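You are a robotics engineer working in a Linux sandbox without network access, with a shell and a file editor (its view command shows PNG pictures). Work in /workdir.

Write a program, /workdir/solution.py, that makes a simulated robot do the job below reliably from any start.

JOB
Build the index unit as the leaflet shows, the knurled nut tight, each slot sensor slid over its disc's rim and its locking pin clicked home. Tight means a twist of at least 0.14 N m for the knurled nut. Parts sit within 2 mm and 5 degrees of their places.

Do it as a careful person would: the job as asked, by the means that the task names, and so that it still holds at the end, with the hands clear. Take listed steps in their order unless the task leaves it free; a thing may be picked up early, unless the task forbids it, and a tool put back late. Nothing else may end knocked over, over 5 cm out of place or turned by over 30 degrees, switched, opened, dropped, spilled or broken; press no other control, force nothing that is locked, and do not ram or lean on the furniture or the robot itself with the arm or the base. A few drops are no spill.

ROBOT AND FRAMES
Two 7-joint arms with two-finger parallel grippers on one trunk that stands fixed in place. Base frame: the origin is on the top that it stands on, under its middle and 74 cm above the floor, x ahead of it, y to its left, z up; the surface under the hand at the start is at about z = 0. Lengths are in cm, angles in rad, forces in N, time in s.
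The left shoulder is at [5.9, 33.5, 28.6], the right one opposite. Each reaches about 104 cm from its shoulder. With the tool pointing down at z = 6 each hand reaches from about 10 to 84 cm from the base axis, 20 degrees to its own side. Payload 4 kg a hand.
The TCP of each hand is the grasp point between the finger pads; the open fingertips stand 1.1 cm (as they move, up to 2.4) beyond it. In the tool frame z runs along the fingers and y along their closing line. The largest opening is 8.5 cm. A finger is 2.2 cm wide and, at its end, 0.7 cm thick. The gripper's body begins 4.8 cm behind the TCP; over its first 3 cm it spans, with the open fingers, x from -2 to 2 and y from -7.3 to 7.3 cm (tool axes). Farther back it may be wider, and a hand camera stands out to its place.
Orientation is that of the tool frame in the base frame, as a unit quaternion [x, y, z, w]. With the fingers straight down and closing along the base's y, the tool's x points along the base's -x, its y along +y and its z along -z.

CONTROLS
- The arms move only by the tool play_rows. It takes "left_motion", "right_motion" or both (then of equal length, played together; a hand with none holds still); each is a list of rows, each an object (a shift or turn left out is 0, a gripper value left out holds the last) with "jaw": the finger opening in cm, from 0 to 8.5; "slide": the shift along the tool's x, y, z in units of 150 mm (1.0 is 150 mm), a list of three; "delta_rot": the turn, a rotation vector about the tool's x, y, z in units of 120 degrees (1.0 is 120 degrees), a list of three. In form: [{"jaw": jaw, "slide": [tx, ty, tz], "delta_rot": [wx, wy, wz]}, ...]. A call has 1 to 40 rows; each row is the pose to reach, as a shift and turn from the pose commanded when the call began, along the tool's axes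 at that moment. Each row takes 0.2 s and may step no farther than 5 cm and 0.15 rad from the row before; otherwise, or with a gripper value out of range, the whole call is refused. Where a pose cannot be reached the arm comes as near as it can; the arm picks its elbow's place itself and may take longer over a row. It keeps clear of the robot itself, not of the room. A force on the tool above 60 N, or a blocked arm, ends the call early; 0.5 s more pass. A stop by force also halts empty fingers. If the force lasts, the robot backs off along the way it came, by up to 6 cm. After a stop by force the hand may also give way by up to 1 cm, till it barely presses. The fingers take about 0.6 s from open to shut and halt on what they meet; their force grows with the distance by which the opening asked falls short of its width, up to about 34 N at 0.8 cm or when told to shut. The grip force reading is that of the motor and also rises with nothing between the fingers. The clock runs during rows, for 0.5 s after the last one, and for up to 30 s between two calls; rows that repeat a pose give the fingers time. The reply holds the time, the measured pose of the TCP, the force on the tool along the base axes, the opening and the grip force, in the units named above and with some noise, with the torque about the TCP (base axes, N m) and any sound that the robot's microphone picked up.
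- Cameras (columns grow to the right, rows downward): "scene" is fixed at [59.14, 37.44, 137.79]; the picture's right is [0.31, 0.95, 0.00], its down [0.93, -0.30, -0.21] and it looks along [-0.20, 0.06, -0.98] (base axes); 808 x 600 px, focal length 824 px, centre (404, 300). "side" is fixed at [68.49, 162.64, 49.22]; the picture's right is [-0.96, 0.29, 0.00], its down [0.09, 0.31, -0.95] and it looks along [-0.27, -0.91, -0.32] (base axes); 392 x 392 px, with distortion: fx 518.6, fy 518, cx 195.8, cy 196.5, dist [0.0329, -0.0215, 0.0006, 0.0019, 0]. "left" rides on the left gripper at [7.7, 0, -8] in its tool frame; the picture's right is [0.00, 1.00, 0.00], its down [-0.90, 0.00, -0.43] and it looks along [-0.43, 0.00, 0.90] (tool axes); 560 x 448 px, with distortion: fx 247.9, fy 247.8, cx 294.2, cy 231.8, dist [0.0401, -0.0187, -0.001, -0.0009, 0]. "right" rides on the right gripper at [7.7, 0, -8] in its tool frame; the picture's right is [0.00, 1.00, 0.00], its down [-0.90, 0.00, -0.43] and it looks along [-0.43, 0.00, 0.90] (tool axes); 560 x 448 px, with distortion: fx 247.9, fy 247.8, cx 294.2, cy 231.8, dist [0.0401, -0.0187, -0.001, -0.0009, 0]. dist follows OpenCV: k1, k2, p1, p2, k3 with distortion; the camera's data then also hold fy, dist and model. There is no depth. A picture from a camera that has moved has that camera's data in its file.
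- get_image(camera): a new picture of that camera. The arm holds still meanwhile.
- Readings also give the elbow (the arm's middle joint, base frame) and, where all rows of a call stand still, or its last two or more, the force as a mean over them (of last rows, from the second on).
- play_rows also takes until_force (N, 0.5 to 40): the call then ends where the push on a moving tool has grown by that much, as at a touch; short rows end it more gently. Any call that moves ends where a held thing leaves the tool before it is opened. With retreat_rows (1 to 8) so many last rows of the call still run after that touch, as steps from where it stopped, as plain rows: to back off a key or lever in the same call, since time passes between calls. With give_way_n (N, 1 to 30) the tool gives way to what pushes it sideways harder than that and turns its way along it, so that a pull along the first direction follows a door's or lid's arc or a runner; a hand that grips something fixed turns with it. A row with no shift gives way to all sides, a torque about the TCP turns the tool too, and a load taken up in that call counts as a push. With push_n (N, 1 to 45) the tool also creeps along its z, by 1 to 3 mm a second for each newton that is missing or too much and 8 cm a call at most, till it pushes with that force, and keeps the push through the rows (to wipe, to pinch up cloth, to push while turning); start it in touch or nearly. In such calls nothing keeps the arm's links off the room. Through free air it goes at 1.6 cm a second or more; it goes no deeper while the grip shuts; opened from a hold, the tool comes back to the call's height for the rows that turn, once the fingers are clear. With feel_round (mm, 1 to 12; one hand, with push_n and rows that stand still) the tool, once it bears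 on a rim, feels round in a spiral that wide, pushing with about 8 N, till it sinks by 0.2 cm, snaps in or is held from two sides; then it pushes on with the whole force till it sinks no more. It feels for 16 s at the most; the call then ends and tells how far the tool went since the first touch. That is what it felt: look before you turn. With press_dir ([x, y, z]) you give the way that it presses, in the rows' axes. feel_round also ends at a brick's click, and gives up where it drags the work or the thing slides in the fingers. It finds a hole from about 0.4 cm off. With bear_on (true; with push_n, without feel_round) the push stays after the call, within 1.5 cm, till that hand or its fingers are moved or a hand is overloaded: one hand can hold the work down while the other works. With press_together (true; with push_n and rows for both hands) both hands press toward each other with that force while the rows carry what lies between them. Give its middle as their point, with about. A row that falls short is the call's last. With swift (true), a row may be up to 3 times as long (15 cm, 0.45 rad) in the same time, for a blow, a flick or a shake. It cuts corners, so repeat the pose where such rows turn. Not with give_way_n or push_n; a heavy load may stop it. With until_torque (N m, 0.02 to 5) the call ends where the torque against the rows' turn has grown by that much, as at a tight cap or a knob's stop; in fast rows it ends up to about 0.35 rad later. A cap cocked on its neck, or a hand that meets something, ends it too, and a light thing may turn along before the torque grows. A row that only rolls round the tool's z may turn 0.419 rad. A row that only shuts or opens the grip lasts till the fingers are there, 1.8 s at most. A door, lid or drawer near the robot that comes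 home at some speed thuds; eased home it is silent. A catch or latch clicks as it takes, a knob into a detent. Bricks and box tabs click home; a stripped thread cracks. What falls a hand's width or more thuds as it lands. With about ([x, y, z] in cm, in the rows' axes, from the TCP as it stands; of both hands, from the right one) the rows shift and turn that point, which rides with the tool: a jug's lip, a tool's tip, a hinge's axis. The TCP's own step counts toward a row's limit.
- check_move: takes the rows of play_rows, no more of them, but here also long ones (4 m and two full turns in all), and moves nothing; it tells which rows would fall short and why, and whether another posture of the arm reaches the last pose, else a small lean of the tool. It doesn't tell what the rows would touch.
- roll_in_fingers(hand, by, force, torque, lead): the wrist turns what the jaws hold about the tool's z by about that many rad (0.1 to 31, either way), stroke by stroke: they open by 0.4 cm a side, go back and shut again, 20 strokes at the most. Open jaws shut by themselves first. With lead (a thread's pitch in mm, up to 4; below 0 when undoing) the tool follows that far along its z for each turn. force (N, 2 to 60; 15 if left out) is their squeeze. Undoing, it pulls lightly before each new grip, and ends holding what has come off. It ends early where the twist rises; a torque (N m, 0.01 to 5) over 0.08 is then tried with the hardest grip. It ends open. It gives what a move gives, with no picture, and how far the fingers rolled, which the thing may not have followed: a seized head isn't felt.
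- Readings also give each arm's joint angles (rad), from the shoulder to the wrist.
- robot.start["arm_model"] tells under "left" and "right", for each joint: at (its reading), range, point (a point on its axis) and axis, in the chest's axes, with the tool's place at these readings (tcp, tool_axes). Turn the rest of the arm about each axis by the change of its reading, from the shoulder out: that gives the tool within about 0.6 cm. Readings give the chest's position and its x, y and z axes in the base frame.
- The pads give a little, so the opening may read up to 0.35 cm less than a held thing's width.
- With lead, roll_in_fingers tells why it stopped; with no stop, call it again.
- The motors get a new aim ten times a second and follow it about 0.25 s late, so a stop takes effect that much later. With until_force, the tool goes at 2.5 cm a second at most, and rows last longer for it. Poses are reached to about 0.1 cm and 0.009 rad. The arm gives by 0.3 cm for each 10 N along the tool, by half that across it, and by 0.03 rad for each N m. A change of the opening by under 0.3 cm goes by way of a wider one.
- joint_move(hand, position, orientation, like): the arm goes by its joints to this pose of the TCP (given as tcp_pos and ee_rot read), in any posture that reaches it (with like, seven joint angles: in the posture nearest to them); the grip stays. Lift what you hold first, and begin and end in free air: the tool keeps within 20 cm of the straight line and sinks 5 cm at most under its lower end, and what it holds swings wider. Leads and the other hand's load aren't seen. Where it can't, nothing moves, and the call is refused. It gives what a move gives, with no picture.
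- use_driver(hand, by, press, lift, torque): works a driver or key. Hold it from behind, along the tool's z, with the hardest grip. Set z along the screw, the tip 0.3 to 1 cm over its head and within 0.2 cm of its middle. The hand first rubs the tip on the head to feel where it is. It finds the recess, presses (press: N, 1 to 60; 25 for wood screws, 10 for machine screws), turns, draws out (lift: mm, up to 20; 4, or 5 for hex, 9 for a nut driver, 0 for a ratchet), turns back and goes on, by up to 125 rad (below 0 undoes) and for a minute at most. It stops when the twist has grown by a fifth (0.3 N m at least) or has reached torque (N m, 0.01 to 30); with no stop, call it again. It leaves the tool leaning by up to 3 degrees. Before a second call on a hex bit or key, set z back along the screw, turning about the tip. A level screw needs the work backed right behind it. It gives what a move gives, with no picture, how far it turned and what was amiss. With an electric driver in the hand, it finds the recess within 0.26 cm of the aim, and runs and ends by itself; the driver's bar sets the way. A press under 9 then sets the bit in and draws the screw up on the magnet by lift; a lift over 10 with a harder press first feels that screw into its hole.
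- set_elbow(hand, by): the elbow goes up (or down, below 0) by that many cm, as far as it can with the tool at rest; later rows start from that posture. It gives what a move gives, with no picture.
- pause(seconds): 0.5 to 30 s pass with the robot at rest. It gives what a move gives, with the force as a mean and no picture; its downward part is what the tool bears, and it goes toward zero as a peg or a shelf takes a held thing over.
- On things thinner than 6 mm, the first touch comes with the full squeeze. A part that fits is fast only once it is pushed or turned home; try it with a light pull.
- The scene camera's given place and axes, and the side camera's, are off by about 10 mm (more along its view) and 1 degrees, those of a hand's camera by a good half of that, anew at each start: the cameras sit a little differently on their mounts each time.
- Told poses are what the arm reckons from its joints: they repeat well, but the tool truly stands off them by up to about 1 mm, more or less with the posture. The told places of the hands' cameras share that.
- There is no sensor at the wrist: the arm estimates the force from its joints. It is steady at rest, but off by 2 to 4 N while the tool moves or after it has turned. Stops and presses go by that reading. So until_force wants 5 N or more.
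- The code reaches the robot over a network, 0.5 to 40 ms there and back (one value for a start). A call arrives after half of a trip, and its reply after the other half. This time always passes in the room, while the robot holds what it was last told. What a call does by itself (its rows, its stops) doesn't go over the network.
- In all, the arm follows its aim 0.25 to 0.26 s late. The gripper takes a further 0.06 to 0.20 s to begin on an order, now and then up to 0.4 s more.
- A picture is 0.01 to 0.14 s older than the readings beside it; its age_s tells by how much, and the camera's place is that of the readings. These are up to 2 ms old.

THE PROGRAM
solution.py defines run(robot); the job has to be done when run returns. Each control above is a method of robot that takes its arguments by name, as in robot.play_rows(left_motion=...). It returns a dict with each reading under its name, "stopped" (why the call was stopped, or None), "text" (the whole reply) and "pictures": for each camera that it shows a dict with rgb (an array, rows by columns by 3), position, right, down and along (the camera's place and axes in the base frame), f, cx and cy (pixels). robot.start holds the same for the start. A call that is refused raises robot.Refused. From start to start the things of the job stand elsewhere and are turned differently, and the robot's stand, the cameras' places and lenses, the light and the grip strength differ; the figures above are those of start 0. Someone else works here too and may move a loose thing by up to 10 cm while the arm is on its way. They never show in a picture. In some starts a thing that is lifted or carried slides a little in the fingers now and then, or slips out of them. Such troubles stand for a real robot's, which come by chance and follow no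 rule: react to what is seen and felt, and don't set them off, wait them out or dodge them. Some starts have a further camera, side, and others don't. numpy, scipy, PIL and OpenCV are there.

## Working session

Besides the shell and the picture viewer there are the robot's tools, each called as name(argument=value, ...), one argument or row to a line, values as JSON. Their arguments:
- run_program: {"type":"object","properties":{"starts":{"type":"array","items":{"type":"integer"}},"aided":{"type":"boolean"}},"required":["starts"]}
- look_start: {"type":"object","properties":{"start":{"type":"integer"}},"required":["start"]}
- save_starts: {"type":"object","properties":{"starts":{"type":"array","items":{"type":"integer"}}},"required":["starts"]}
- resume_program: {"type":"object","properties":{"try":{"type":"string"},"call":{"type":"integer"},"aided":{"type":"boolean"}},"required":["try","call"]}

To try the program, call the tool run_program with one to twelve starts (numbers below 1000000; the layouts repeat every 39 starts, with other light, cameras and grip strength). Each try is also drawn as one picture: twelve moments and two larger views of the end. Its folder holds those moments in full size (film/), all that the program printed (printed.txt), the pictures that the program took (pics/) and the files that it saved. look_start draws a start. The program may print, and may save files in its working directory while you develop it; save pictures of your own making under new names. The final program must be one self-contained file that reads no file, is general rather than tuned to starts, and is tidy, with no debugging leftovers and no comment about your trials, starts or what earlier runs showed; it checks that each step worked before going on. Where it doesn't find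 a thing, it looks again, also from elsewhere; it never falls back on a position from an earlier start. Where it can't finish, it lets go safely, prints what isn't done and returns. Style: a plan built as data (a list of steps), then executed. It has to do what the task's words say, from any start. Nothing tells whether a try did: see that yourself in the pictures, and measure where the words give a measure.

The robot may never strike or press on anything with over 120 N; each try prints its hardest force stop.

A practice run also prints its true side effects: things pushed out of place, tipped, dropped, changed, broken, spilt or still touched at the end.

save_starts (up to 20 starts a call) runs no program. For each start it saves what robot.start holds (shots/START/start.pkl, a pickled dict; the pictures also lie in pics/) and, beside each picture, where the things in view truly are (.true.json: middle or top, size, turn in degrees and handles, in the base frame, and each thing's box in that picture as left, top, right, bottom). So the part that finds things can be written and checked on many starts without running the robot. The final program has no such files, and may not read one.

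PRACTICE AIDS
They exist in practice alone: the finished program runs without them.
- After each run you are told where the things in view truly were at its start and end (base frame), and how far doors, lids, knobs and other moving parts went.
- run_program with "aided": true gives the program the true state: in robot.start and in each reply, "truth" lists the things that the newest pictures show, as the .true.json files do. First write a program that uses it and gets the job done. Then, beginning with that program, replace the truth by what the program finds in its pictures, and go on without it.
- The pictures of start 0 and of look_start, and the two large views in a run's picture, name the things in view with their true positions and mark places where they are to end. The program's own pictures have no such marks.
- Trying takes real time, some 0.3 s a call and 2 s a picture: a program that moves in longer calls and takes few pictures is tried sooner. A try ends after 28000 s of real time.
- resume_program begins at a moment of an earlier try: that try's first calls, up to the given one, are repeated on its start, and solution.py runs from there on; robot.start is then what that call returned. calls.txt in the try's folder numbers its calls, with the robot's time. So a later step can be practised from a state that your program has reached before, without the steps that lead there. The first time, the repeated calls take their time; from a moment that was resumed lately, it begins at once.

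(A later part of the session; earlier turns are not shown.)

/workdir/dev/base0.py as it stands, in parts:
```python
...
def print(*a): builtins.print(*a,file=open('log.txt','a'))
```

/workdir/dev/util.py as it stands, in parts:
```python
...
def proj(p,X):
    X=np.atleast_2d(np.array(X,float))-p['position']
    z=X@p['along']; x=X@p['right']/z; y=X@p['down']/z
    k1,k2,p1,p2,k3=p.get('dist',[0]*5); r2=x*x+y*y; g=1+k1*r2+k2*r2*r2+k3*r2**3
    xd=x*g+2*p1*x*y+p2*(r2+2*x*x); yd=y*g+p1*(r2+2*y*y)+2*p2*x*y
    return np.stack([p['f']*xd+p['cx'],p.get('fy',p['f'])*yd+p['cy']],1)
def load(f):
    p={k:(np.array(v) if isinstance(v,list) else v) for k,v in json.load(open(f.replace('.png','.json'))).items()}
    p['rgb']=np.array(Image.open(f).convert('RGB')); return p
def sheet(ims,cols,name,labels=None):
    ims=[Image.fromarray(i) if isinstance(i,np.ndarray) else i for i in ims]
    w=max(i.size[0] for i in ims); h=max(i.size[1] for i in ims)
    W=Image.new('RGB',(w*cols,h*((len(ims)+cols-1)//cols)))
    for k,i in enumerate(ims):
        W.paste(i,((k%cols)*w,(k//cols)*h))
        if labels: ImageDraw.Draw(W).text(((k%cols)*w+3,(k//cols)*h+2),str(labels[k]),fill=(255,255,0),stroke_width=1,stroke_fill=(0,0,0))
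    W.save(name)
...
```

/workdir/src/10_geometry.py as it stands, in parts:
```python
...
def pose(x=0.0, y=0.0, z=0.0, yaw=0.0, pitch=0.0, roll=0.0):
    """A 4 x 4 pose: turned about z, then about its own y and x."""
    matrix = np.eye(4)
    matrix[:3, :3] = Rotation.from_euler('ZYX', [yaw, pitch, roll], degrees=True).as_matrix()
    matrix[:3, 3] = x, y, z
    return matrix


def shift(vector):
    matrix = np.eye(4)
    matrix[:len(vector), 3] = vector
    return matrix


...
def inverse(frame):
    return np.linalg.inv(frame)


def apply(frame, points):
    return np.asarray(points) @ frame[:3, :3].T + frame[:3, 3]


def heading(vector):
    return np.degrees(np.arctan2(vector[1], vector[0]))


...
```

View /workdir/pics/a.png

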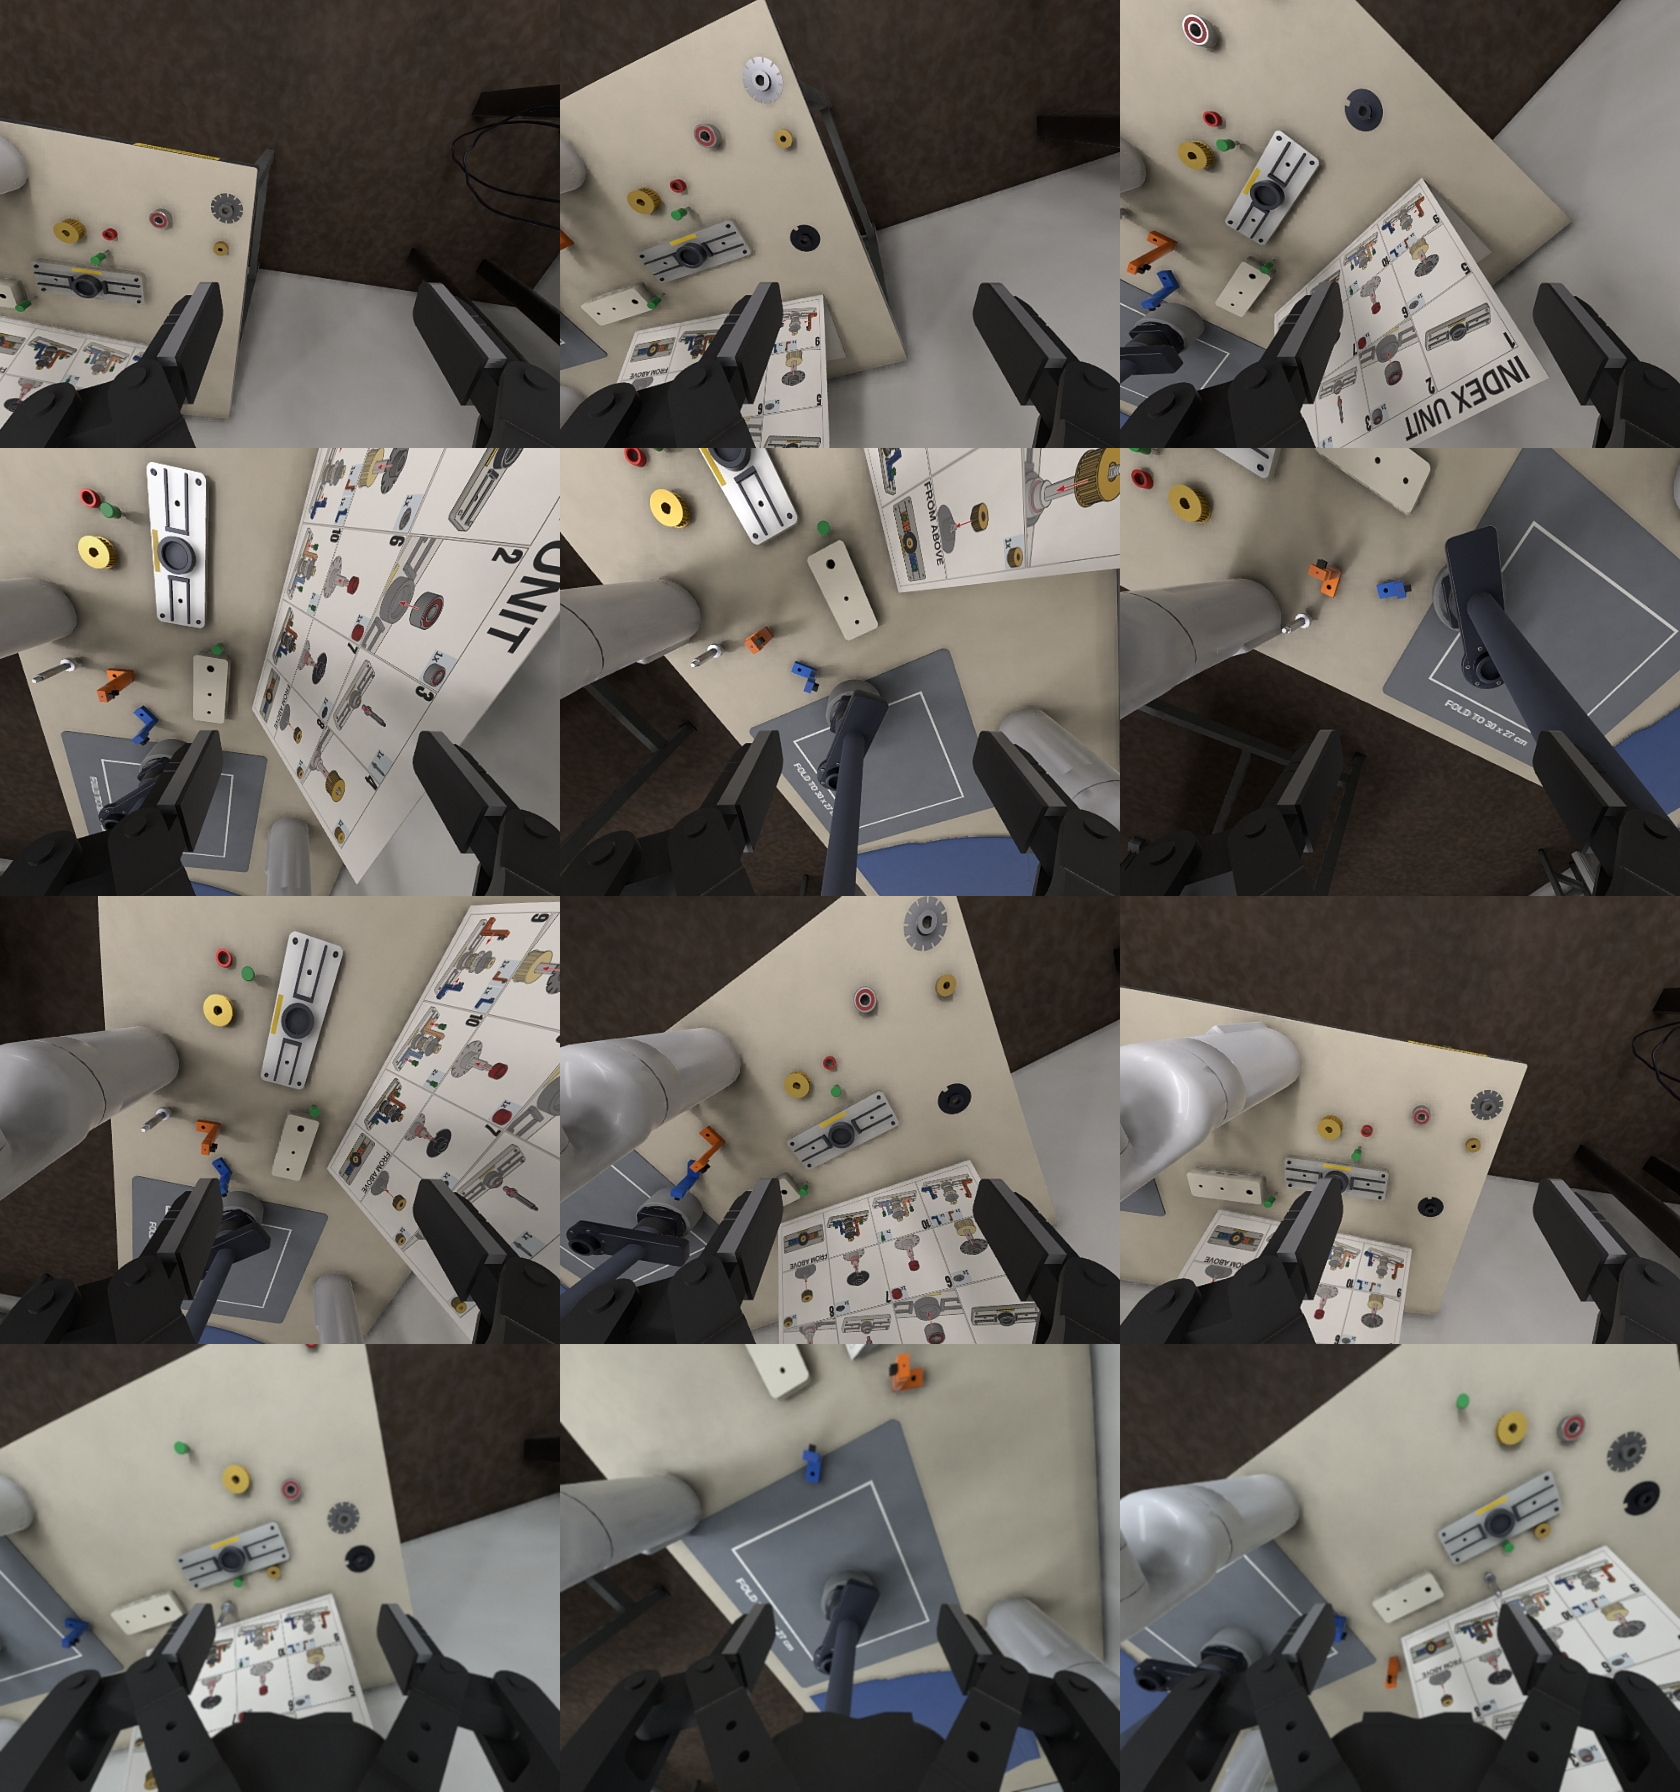

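```bash
cd /workdir && python - <<'EOF'
import pickle
exec(open('src/10_geometry.py').read())
np.set_printoptions(suppress=True,precision=1,linewidth=200)
for i in range(39):
    s=pickle.load(open(f'shots/{i}/start.pkl','rb')); p=s['pictures']['left']
    R=Rotation.from_quat(s['left_ee_rot']).as_matrix()
    a=R.T@p['along']; r=R.T@p['right']
    print(i,R.T@(p['position']-s['left_tcp_pos']),'pitch %.0f'%np.degrees(np.arctan2(-a[0],a[2])),r,p['rgb'].shape[:2],p['f'],p.get('model'),end=' | ' if i%2==0 else '\n')
EOF
```

```text
0 [ 7.6  0.  -8. ] pitch 25 [ 0.  1. -0.] (448, 560) 247.9 radial | 1 [ 7.8 -0.1 -8. ] pitch 25 [-0.  1.  0.] (448, 560) 247.9 radial
2 [ 7.6  0.1 -8. ] pitch 26 [-0.  1.  0.] (448, 560) 247.9 radial | 3 [ 7.6 -0.  -8. ] pitch 26 [-0.  1.  0.] (448, 560) 247.9 radial
4 [ 7.6  0.1 -8. ] pitch 25 [-0.  1.  0.] (448, 560) 247.9 radial | 5 [ 7.7  0.1 -8. ] pitch 26 [-0.  1. -0.] (448, 560) 247.9 radial
6 [ 7.6  0.  -8. ] pitch 25 [0. 1. 0.] (448, 560) 247.9 radial | 7 [ 7.7 -0.1 -8. ] pitch 25 [0. 1. 0.] (448, 560) 247.9 radial
8 [ 7.6 -0.  -8. ] pitch 26 [0. 1. 0.] (448, 560) 247.9 radial | 9 [ 7.8  0.  -8. ] pitch 26 [ 0.  1. -0.] (448, 560) 247.9 radial
10 [ 7.8  0.  -8. ] pitch 26 [-0.  1.  0.] (448, 560) 247.9 radial | 11 [ 7.8 -0.  -8.1] pitch 26 [-0.  1.  0.] (448, 560) 247.9 radial
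12 [ 7.7 -0.1 -8. ] pitch 25 [0. 1. 0.] (448, 560) 247.9 radial | 13 [ 7.6  0.1 -8. ] pitch 26 [-0.  1.  0.] (448, 560) 247.9 radial
14 [ 7.8 -0.1 -8. ] pitch 25 [-0.  1.  0.] (448, 560) 247.9 radial | 15 [ 7.7 -0.  -8. ] pitch 25 [ 0.  1. -0.] (448, 560) 247.9 radial
16 [ 7.6 -0.1 -8. ] pitch 26 [-0.  1. -0.] (448, 560) 247.9 radial | 17 [ 7.8  0.  -8.1] pitch 25 [ 0.  1. -0.] (448, 560) 247.9 radial
18 [ 7.8 -0.  -8. ] pitch 25 [-0.  1. -0.] (448, 560) 247.9 radial | 19 [ 7.6  0.  -8. ] pitch 25 [-0.  1. -0.] (448, 560) 247.9 radial
20 [ 7.6 -0.1 -8. ] pitch 25 [-0.  1. -0.] (448, 560) 247.9 radial | 21 [ 7.8  0.  -8. ] pitch 25 [-0.  1. -0.] (448, 560) 247.9 radial
22 [ 7.7  0.1 -8. ] pitch 26 [ 0.  1. -0.] (448, 560) 247.9 radial | 23 [ 7.6  0.1 -8. ] pitch 25 [0. 1. 0.] (448, 560) 247.9 radial
24 [ 7.6 -0.  -8. ] pitch 25 [-0.  1.  0.] (448, 560) 247.9 radial | 25 [ 7.8 -0.  -8. ] pitch 25 [-0.  1.  0.] (448, 560) 247.9 radial
26 [ 7.7  0.1 -8. ] pitch 25 [ 0.  1. -0.] (448, 560) 247.9 radial | 27 [ 7.8 -0.1 -8. ] pitch 26 [-0.  1. -0.] (448, 560) 247.9 radial
28 [ 7.7 -0.1 -8. ] pitch 26 [ 0.  1. -0.] (448, 560) 247.9 radial | 29 [ 7.7 -0.1 -8. ] pitch 25 [-0.  1. -0.] (448, 560) 247.9 radial
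30 [ 7.7 -0.1 -7.7] pitch 25 [0. 1. 0.] (448, 560) 247.9 radial | 31 [ 7.7  0.1 -8. ] pitch 25 [-0.  1. -0.] (448, 560) 247.9 radial
32 [ 7.7  0.  -8. ] pitch 26 [-0.  1. -0.] (448, 560) 247.9 radial | 33 [ 7.8  0.1 -8. ] pitch 26 [-0.  1.  0.] (448, 560) 247.9 radial
34 [ 7.8 -0.1 -8. ] pitch 25 [-0.  1. -0.] (448, 560) 247.9 radial | 35 [ 7.6  0.1 -8. ] pitch 25 [0. 1. 0.] (448, 560) 247.9 radial
36 [ 7.7 -0.1 -8. ] pitch 25 [-0.  1. -0.] (448, 560) 247.9 radial | 37 [ 7.8 -0.1 -8. ] pitch 25 [ 0.  1. -0.] (448, 560) 247.9 radial
38 [ 7.6  0.1 -8. ] pitch 25 [-0.  1.  0.] (448, 560) 247.9 radial | 
```

```bash
cd /workdir && python - <<'EOF'
import pickle,glob,sys
sys.path.insert(0,'dev')
exec(open('src/10_geometry.py').read())
np.set_printoptions(suppress=True,precision=3,linewidth=200)
A=[]
for f in glob.glob('runs/025*/views.pkl'):
    o=pickle.load(open(f,'rb')); D=[]
    for p in o:
        C=shift(p['position']); C[:3,:3]=np.stack([p['right'],p['down'],p['along']],1)
        M=inverse(p['cmd'])@C; D.append(np.r_[M[:3,3],np.degrees(np.arctan2(-M[0,2],M[2,2])),np.degrees(M[1,2]),np.degrees(M[1,1])])
    A.append(D)
A=np.array(A); print(A.mean((0,1)),A.mean(1).std(0),A.std(1).mean(0))
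from util import *
x=np.load('dev/cal0.npy')
def cam(p):
    R=np.stack([p['right'],p['down'],p['along']],1); q=dict(p); q['position']=p['position']+R@x[:3]
    R=R@Rotation.from_rotvec(x[3:6]).as_matrix(); q['right'],q['down'],q['along']=R.T; return q
def rect(p,o,yaw,w,h,s):
    a,b=np.meshgrid(np.arange(-w/2,w/2,1/s),np.arange(h/2,-h/2,-1/s))
    uv=proj(cam(p),apply(pose(*o,yaw),np.c_[a.ravel(),b.ravel(),0*a.ravel()])).reshape(*a.shape,2).astype(np.float32)
    im=cv2.remap((255*(p['rgb']/255)**.7).astype(np.uint8),uv[...,0],uv[...,1],cv2.INTER_CUBIC)
    for u in np.arange(-int(w/2),w/2,.5):
        for v in np.arange(-int(h/2),h/2,.5):
            cv2.circle(im,(int((u+w/2)*s),int((h/2-v)*s)),2 if u%1==0 and v%1==0 else 1,(0,255,255) if u==0 or v==0 else (255,255,0),-1)
    return im
o=pickle.load(open('runs/005_start0/close.pkl','rb')); ims=[]
for n,p,t in o:
    t=t if isinstance(t,dict) else [k for k in t if k['name']==n][0]
    if 'sensor' in n or 'pin' in n: continue
    ims.append(rect(p,[*t['centre'][:2],t['foot_top_z'][1] if len(ims)%2 or 'disc' not in n else .2],t['yaw'],6,6,66))
v=pickle.load(open('runs/006_start0/views.pkl','rb'))
d=rect(v[10],[46.68,43.88,1.4],-135.15,21,8,75)
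sheet(ims[:12],4,'pics/b.png'); b=np.array(Image.open('pics/b.png'))
Image.fromarray(np.vstack([b[:,:d.shape[1]],d])).save('pics/a.png')
EOF
```

```text
[ 7.678 -0.017 -7.982 25.48  -0.018  0.015] [0.057 0.042 0.101 0.035 0.053 0.07 ] [0.058 0.07  0.034 0.137 0.14  0.14 ]Traceback (most recent call last):
  File "<stdin>", line 28, in <module>
IndexError: list index out of range
```

View /workdir/pics/a.png

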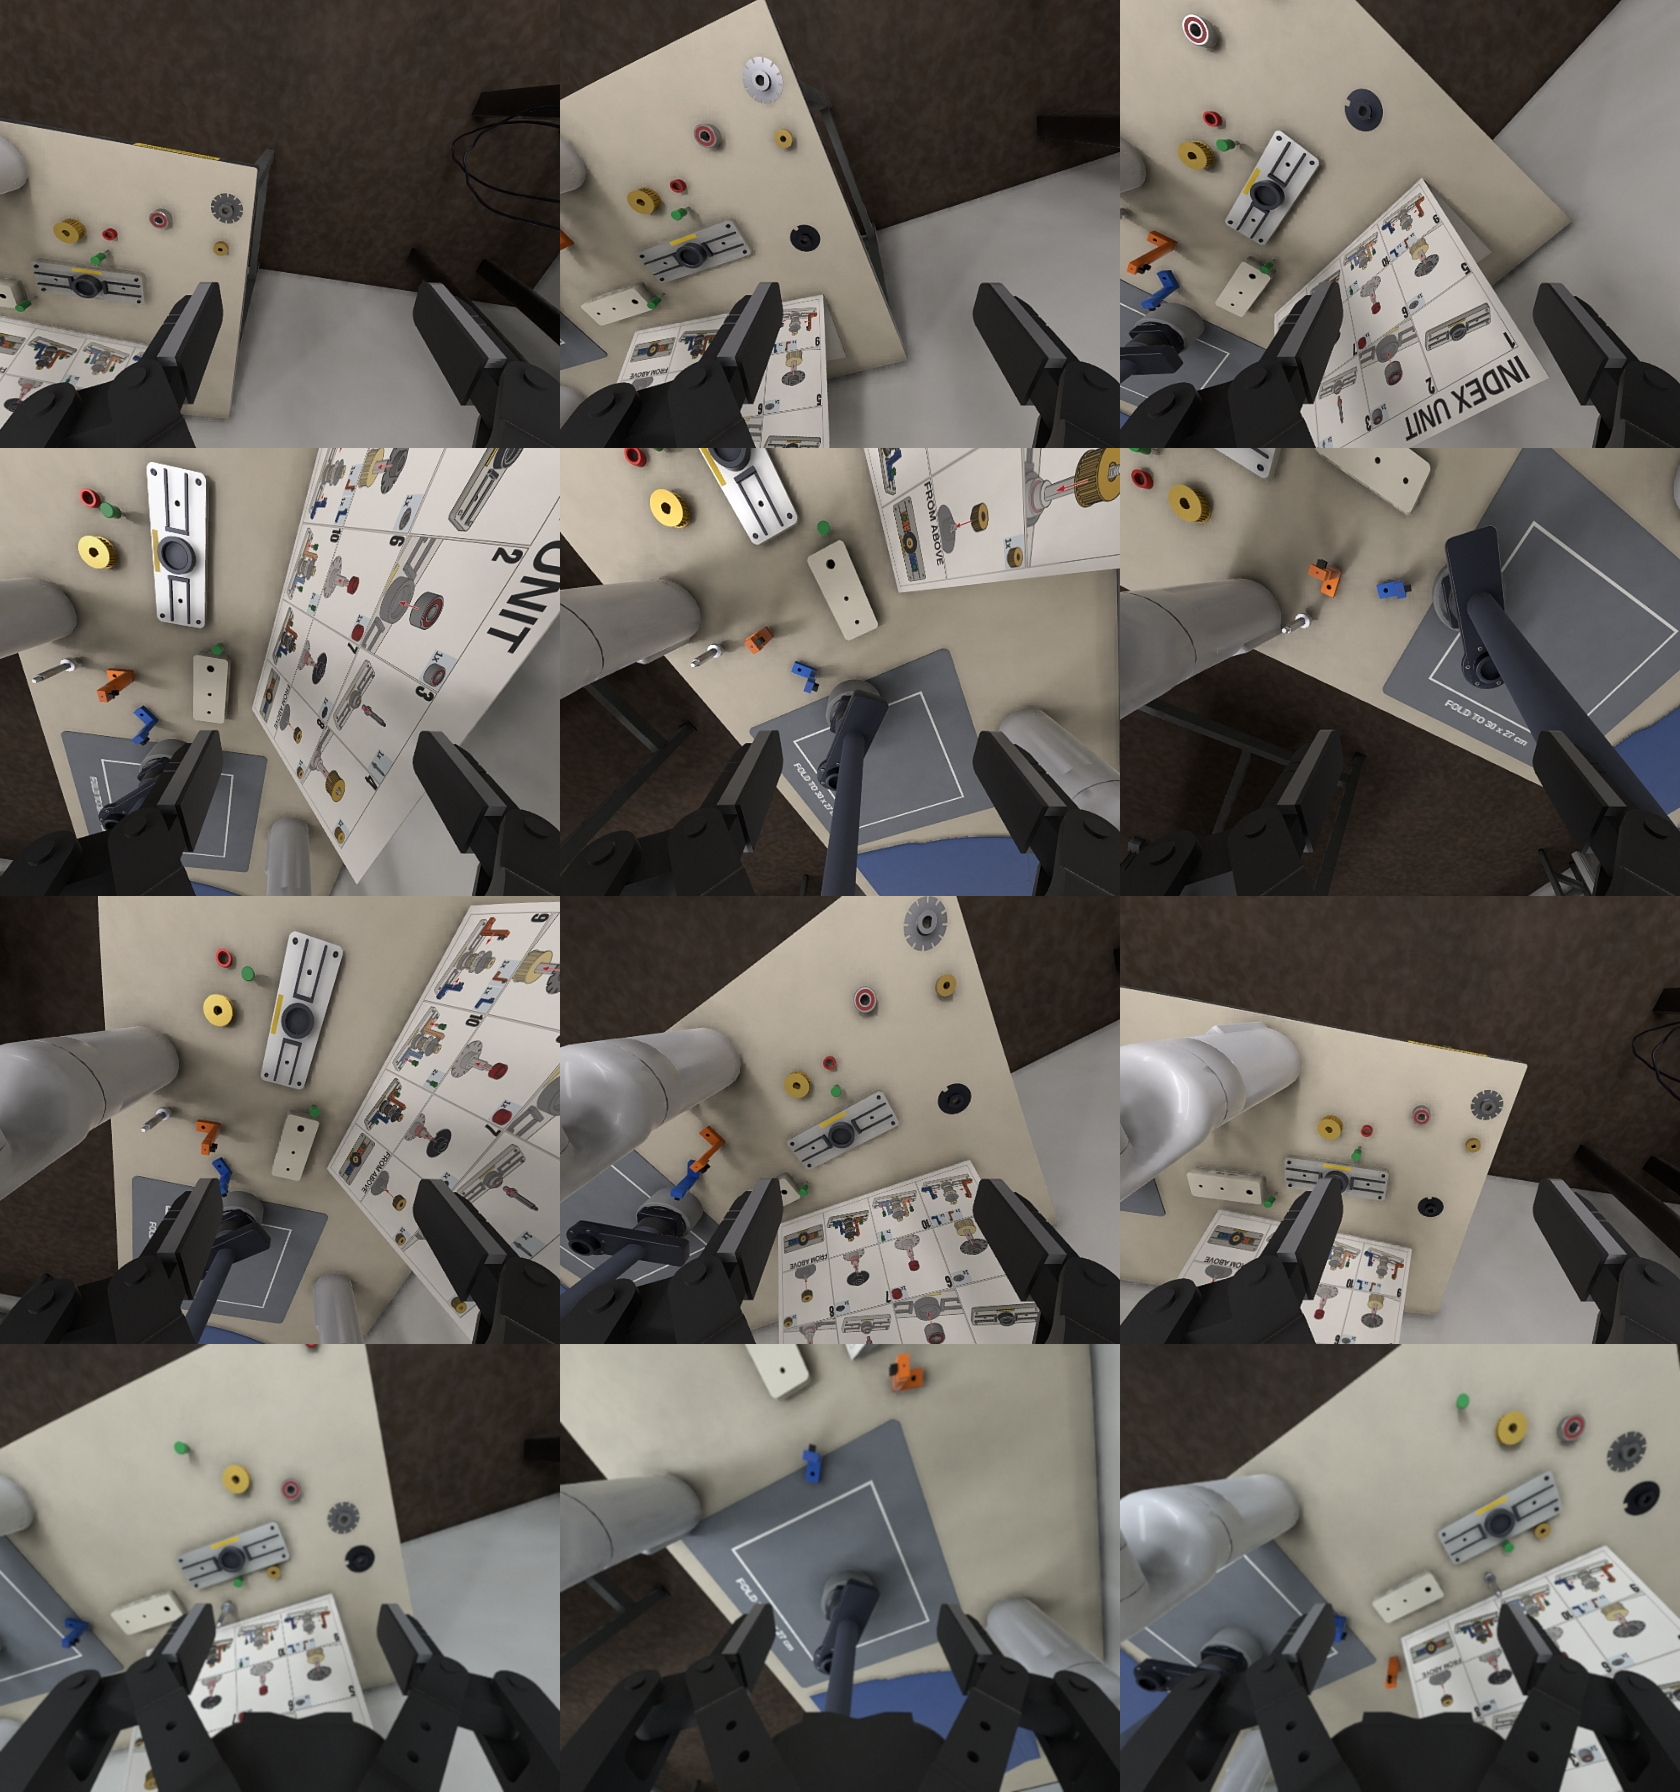

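```bash
cd /workdir && python - <<'EOF'
import pickle,glob,sys
sys.path.insert(0,'dev')
exec(open('src/10_geometry.py').read())
np.set_printoptions(suppress=True,precision=3,linewidth=200)
def Cm(p):
    C=shift(p['position']); C[:3,:3]=np.stack([p['right'],p['down'],p['along']],1); return C
for i in [0,7,17,26,29,30,31,35,37,12,23,34]:
    o=pickle.load(open(f'runs/025_start{i}/views.pkl','rb'))
    D=np.array([(inverse(p['cmd'])@Cm(p))[:3,3] for p in o])
    W=np.array([p['position']-apply(p['cmd'],[7.7,0,-8]) for p in o])
    s=pickle.load(open(f'shots/{i}/start.pkl','rb'))
    print(i,'tool',D.mean(0),D.std(0),'world',W.mean(0),W.std(0),np.array(s['left_tcp_pos'])-s['chest position']-s['arm_model']['left']['tcp'],s['chest position'][2])
from util import *
x=np.load('dev/cal0.npy')
def cam(p):
    R=np.stack([p['right'],p['down'],p['along']],1); q=dict(p); q['position']=p['position']+R@x[:3]
    R=R@Rotation.from_rotvec(x[3:6]).as_matrix(); q['right'],q['down'],q['along']=R.T; return q
def rect(p,o,yaw,w,h,s):
    a,b=np.meshgrid(np.arange(-w/2,w/2,1/s),np.arange(h/2,-h/2,-1/s))
    uv=proj(cam(p),apply(pose(*o,yaw),np.c_[a.ravel(),b.ravel(),0*a.ravel()])).reshape(*a.shape,2).astype(np.float32)
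    im=cv2.remap((255*(p['rgb']/255)**.7).astype(np.uint8),uv[...,0],uv[...,1],cv2.INTER_CUBIC)
    for u in np.arange(-int(w/2),w/2,.5):
        for v in np.arange(-int(h/2),h/2,.5):
            cv2.circle(im,(int((u+w/2)*s),int((h/2-v)*s)),2 if u%1==0 and v%1==0 else 1,(0,255,255) if u==0 or v==0 else (255,255,0),-1)
    return im
o=pickle.load(open('runs/005_start0/close.pkl','rb')); ims=[]
for n,p,t in o:
    t=[k for k in t if k['name']==n]
    if not t or 'sensor' in n or 'pin' in n or 'board' in n or 'leaf' in n: continue
    t=t[0]
    ims.append(rect(p,[*t['centre'][:2],t['foot_top_z'][1] if len(ims)%2 or 'disc' not in n else .2],t['yaw'],6,6,66))
v=pickle.load(open('runs/006_start0/views.pkl','rb'))
d=rect(v[10],[46.68,43.88,1.4],-135.15,21,8,75)
print(len(ims))
sheet(ims[:1]+ims[2:13],4,'pics/b.png'); b=np.array(Image.open('pics/b.png'))
Image.fromarray(np.vstack([b[:,:d.shape[1]],d])).save('pics/a.png')
EOF
```

```text
0 tool [ 7.709  0.041 -8.024] [0.038 0.05  0.039] world [0.04  0.031 0.024] [0.04  0.04  0.039] [ 0.   -0.03  0.03] 28.57
7 tool [ 7.576 -0.042 -7.939] [0.056 0.076 0.032] world [-0.064 -0.127 -0.061] [0.059 0.049 0.032] [-0.02  0.02 -0.01] 28.59
17 tool [ 7.726 -0.09  -8.019] [0.077 0.054 0.031] world [-0.109  0.059  0.019] [0.031 0.037 0.031] [-0.02  0.02 -0.01] 28.58
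26 tool [ 7.749  0.023 -8.012] [0.045 0.067 0.03 ] world [0.019 0.072 0.012] [0.042 0.047 0.03 ] [ 0.    0.   -0.03] 28.59
29 tool [ 7.597 -0.    -8.013] [0.052 0.087 0.031] world [-0.017 -0.125  0.013] [0.051 0.049 0.031] [ 0.03 -0.02 -0.02] 28.59
30 tool [ 7.727  0.038 -7.654] [0.039 0.042 0.041] world [ 0.04  -0.014 -0.346] [0.05  0.034 0.041] [-0.01  0.   -0.01] 28.59
31 tool [ 7.725 -0.044 -8.03 ] [0.059 0.073 0.024] world [-0.068  0.061  0.03 ] [0.04  0.037 0.024] [-0.02  0.02  0.  ] 28.57
35 tool [ 7.722  0.006 -8.016] [0.043 0.093 0.041] world [0.03  0.076 0.016] [0.044 0.049 0.041] [-0.02  0.03  0.02] 28.57
37 tool [ 7.629 -0.049 -8.008] [0.083 0.086 0.035] world [-0.09  -0.083  0.008] [0.063 0.051 0.035] [-0.02  0.01  0.01] 28.58
12 tool [ 7.652 -0.059 -8.011] [0.086 0.058 0.032] world [-0.097 -0.062  0.011] [0.034 0.048 0.032] [-0.02  0.   -0.01] 28.58
23 tool [ 7.697  0.018 -8.024] [0.044 0.084 0.034] world [0.051 0.037 0.024] [0.046 0.057 0.034] [-0.04  0.02  0.02] 28.57
34 tool [ 7.622 -0.052 -8.03 ] [0.07  0.067 0.035] world [-0.096 -0.066  0.03 ] [0.047 0.049 0.035] [-0.04  0.04  0.01] 28.59
14
```

```bash
cd /workdir && python - <<'EOF'
import pickle,glob,sys
exec(open('src/10_geometry.py').read())
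np.set_printoptions(suppress=True,precision=3,linewidth=200)
def Cm(p):
    C=shift(p['position']); C[:3,:3]=np.stack([p['right'],p['down'],p['along']],1); return C
M=pose(7.7,0,-8,pitch=-25.46)@pose(yaw=90)
v=pickle.load(open('runs/006_start0/views.pkl','rb'))[:13:2]+[p for n,p in pickle.load(open('runs/024_start0/views.pkl','rb'))][::2]+[p for n,p,t in pickle.load(open('runs/005_start0/close.pkl','rb'))][::3]
for p in v:
    T=Cm(p)@inverse(M)
    print(p['tcp'],'%5.0f'%heading(-T[:,0]),T[:3,3]-p['tcp'],np.degrees(Rotation.from_matrix(T[:3,:3]@p['R'].T).as_rotvec()))
EOF
```

```text
[48.04 43.22 19.99]   -45 [0.086 0.042 0.063] [-0.047  0.04   0.029]
[49.43 45.65 10.95]    20 [0.092 0.071 0.029] [ 0.083  0.042 -0.072]
[43.79 43.62 11.  ]  -160 [0.072 0.05  0.028] [ 0.056  0.022 -0.034]
[45.21 46.09 20.02]   135 [0.058 0.062 0.007] [ 0.026 -0.063 -0.004]
[41.02 38.99 10.96]  -135 [0.036 0.033 0.023] [ 0.055  0.053 -0.096]
[49.43 41.85  4.46]   -45 [0.062 0.048 0.026] [ 0.008  0.034 -0.053]
[47.95 43.28  4.46]   -45 [0.081 0.042 0.037] [0.006 0.078 0.06 ]
[31.46 48.65 13.68]  -137 [0.067 0.048 0.027] [ 0.042  0.119 -0.007]
[31.53 48.61 20.69]  -137 [0.049 0.055 0.013] [ 0.093  0.028 -0.013]
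[51.55 48.72  9.88]  -135 [0.058 0.048 0.053] [0.041 0.074 0.006]
[49.13 46.31 19.89]  -135 [ 0.067  0.047 -0.002] [ 0.059 -0.025  0.041]
[26.03 16.57  6.63]    19 [0.082 0.065 0.009] [ 0.031 -0.002  0.044]
[41.67 39.    8.72]  -135 [0.04  0.033 0.038] [ 0.02  -0.022  0.067]
[43.83 41.09  7.86]  -135 [0.033 0.034 0.017] [-0.069  0.015 -0.05 ]
[29.57 35.71  7.72]  -135 [0.089 0.035 0.018] [-0.02   0.002  0.028]
[51.34 48.51  7.41]  -135 [0.067 0.039 0.066] [-0.024  0.084 -0.042]
[51.19 48.41 17.6 ]  -135 [ 0.075  0.038 -0.005] [ 0.056  0.136 -0.014]Traceback (most recent call last):
  File "<stdin>", line 10, in <module>
KeyError: 'tcp'
```

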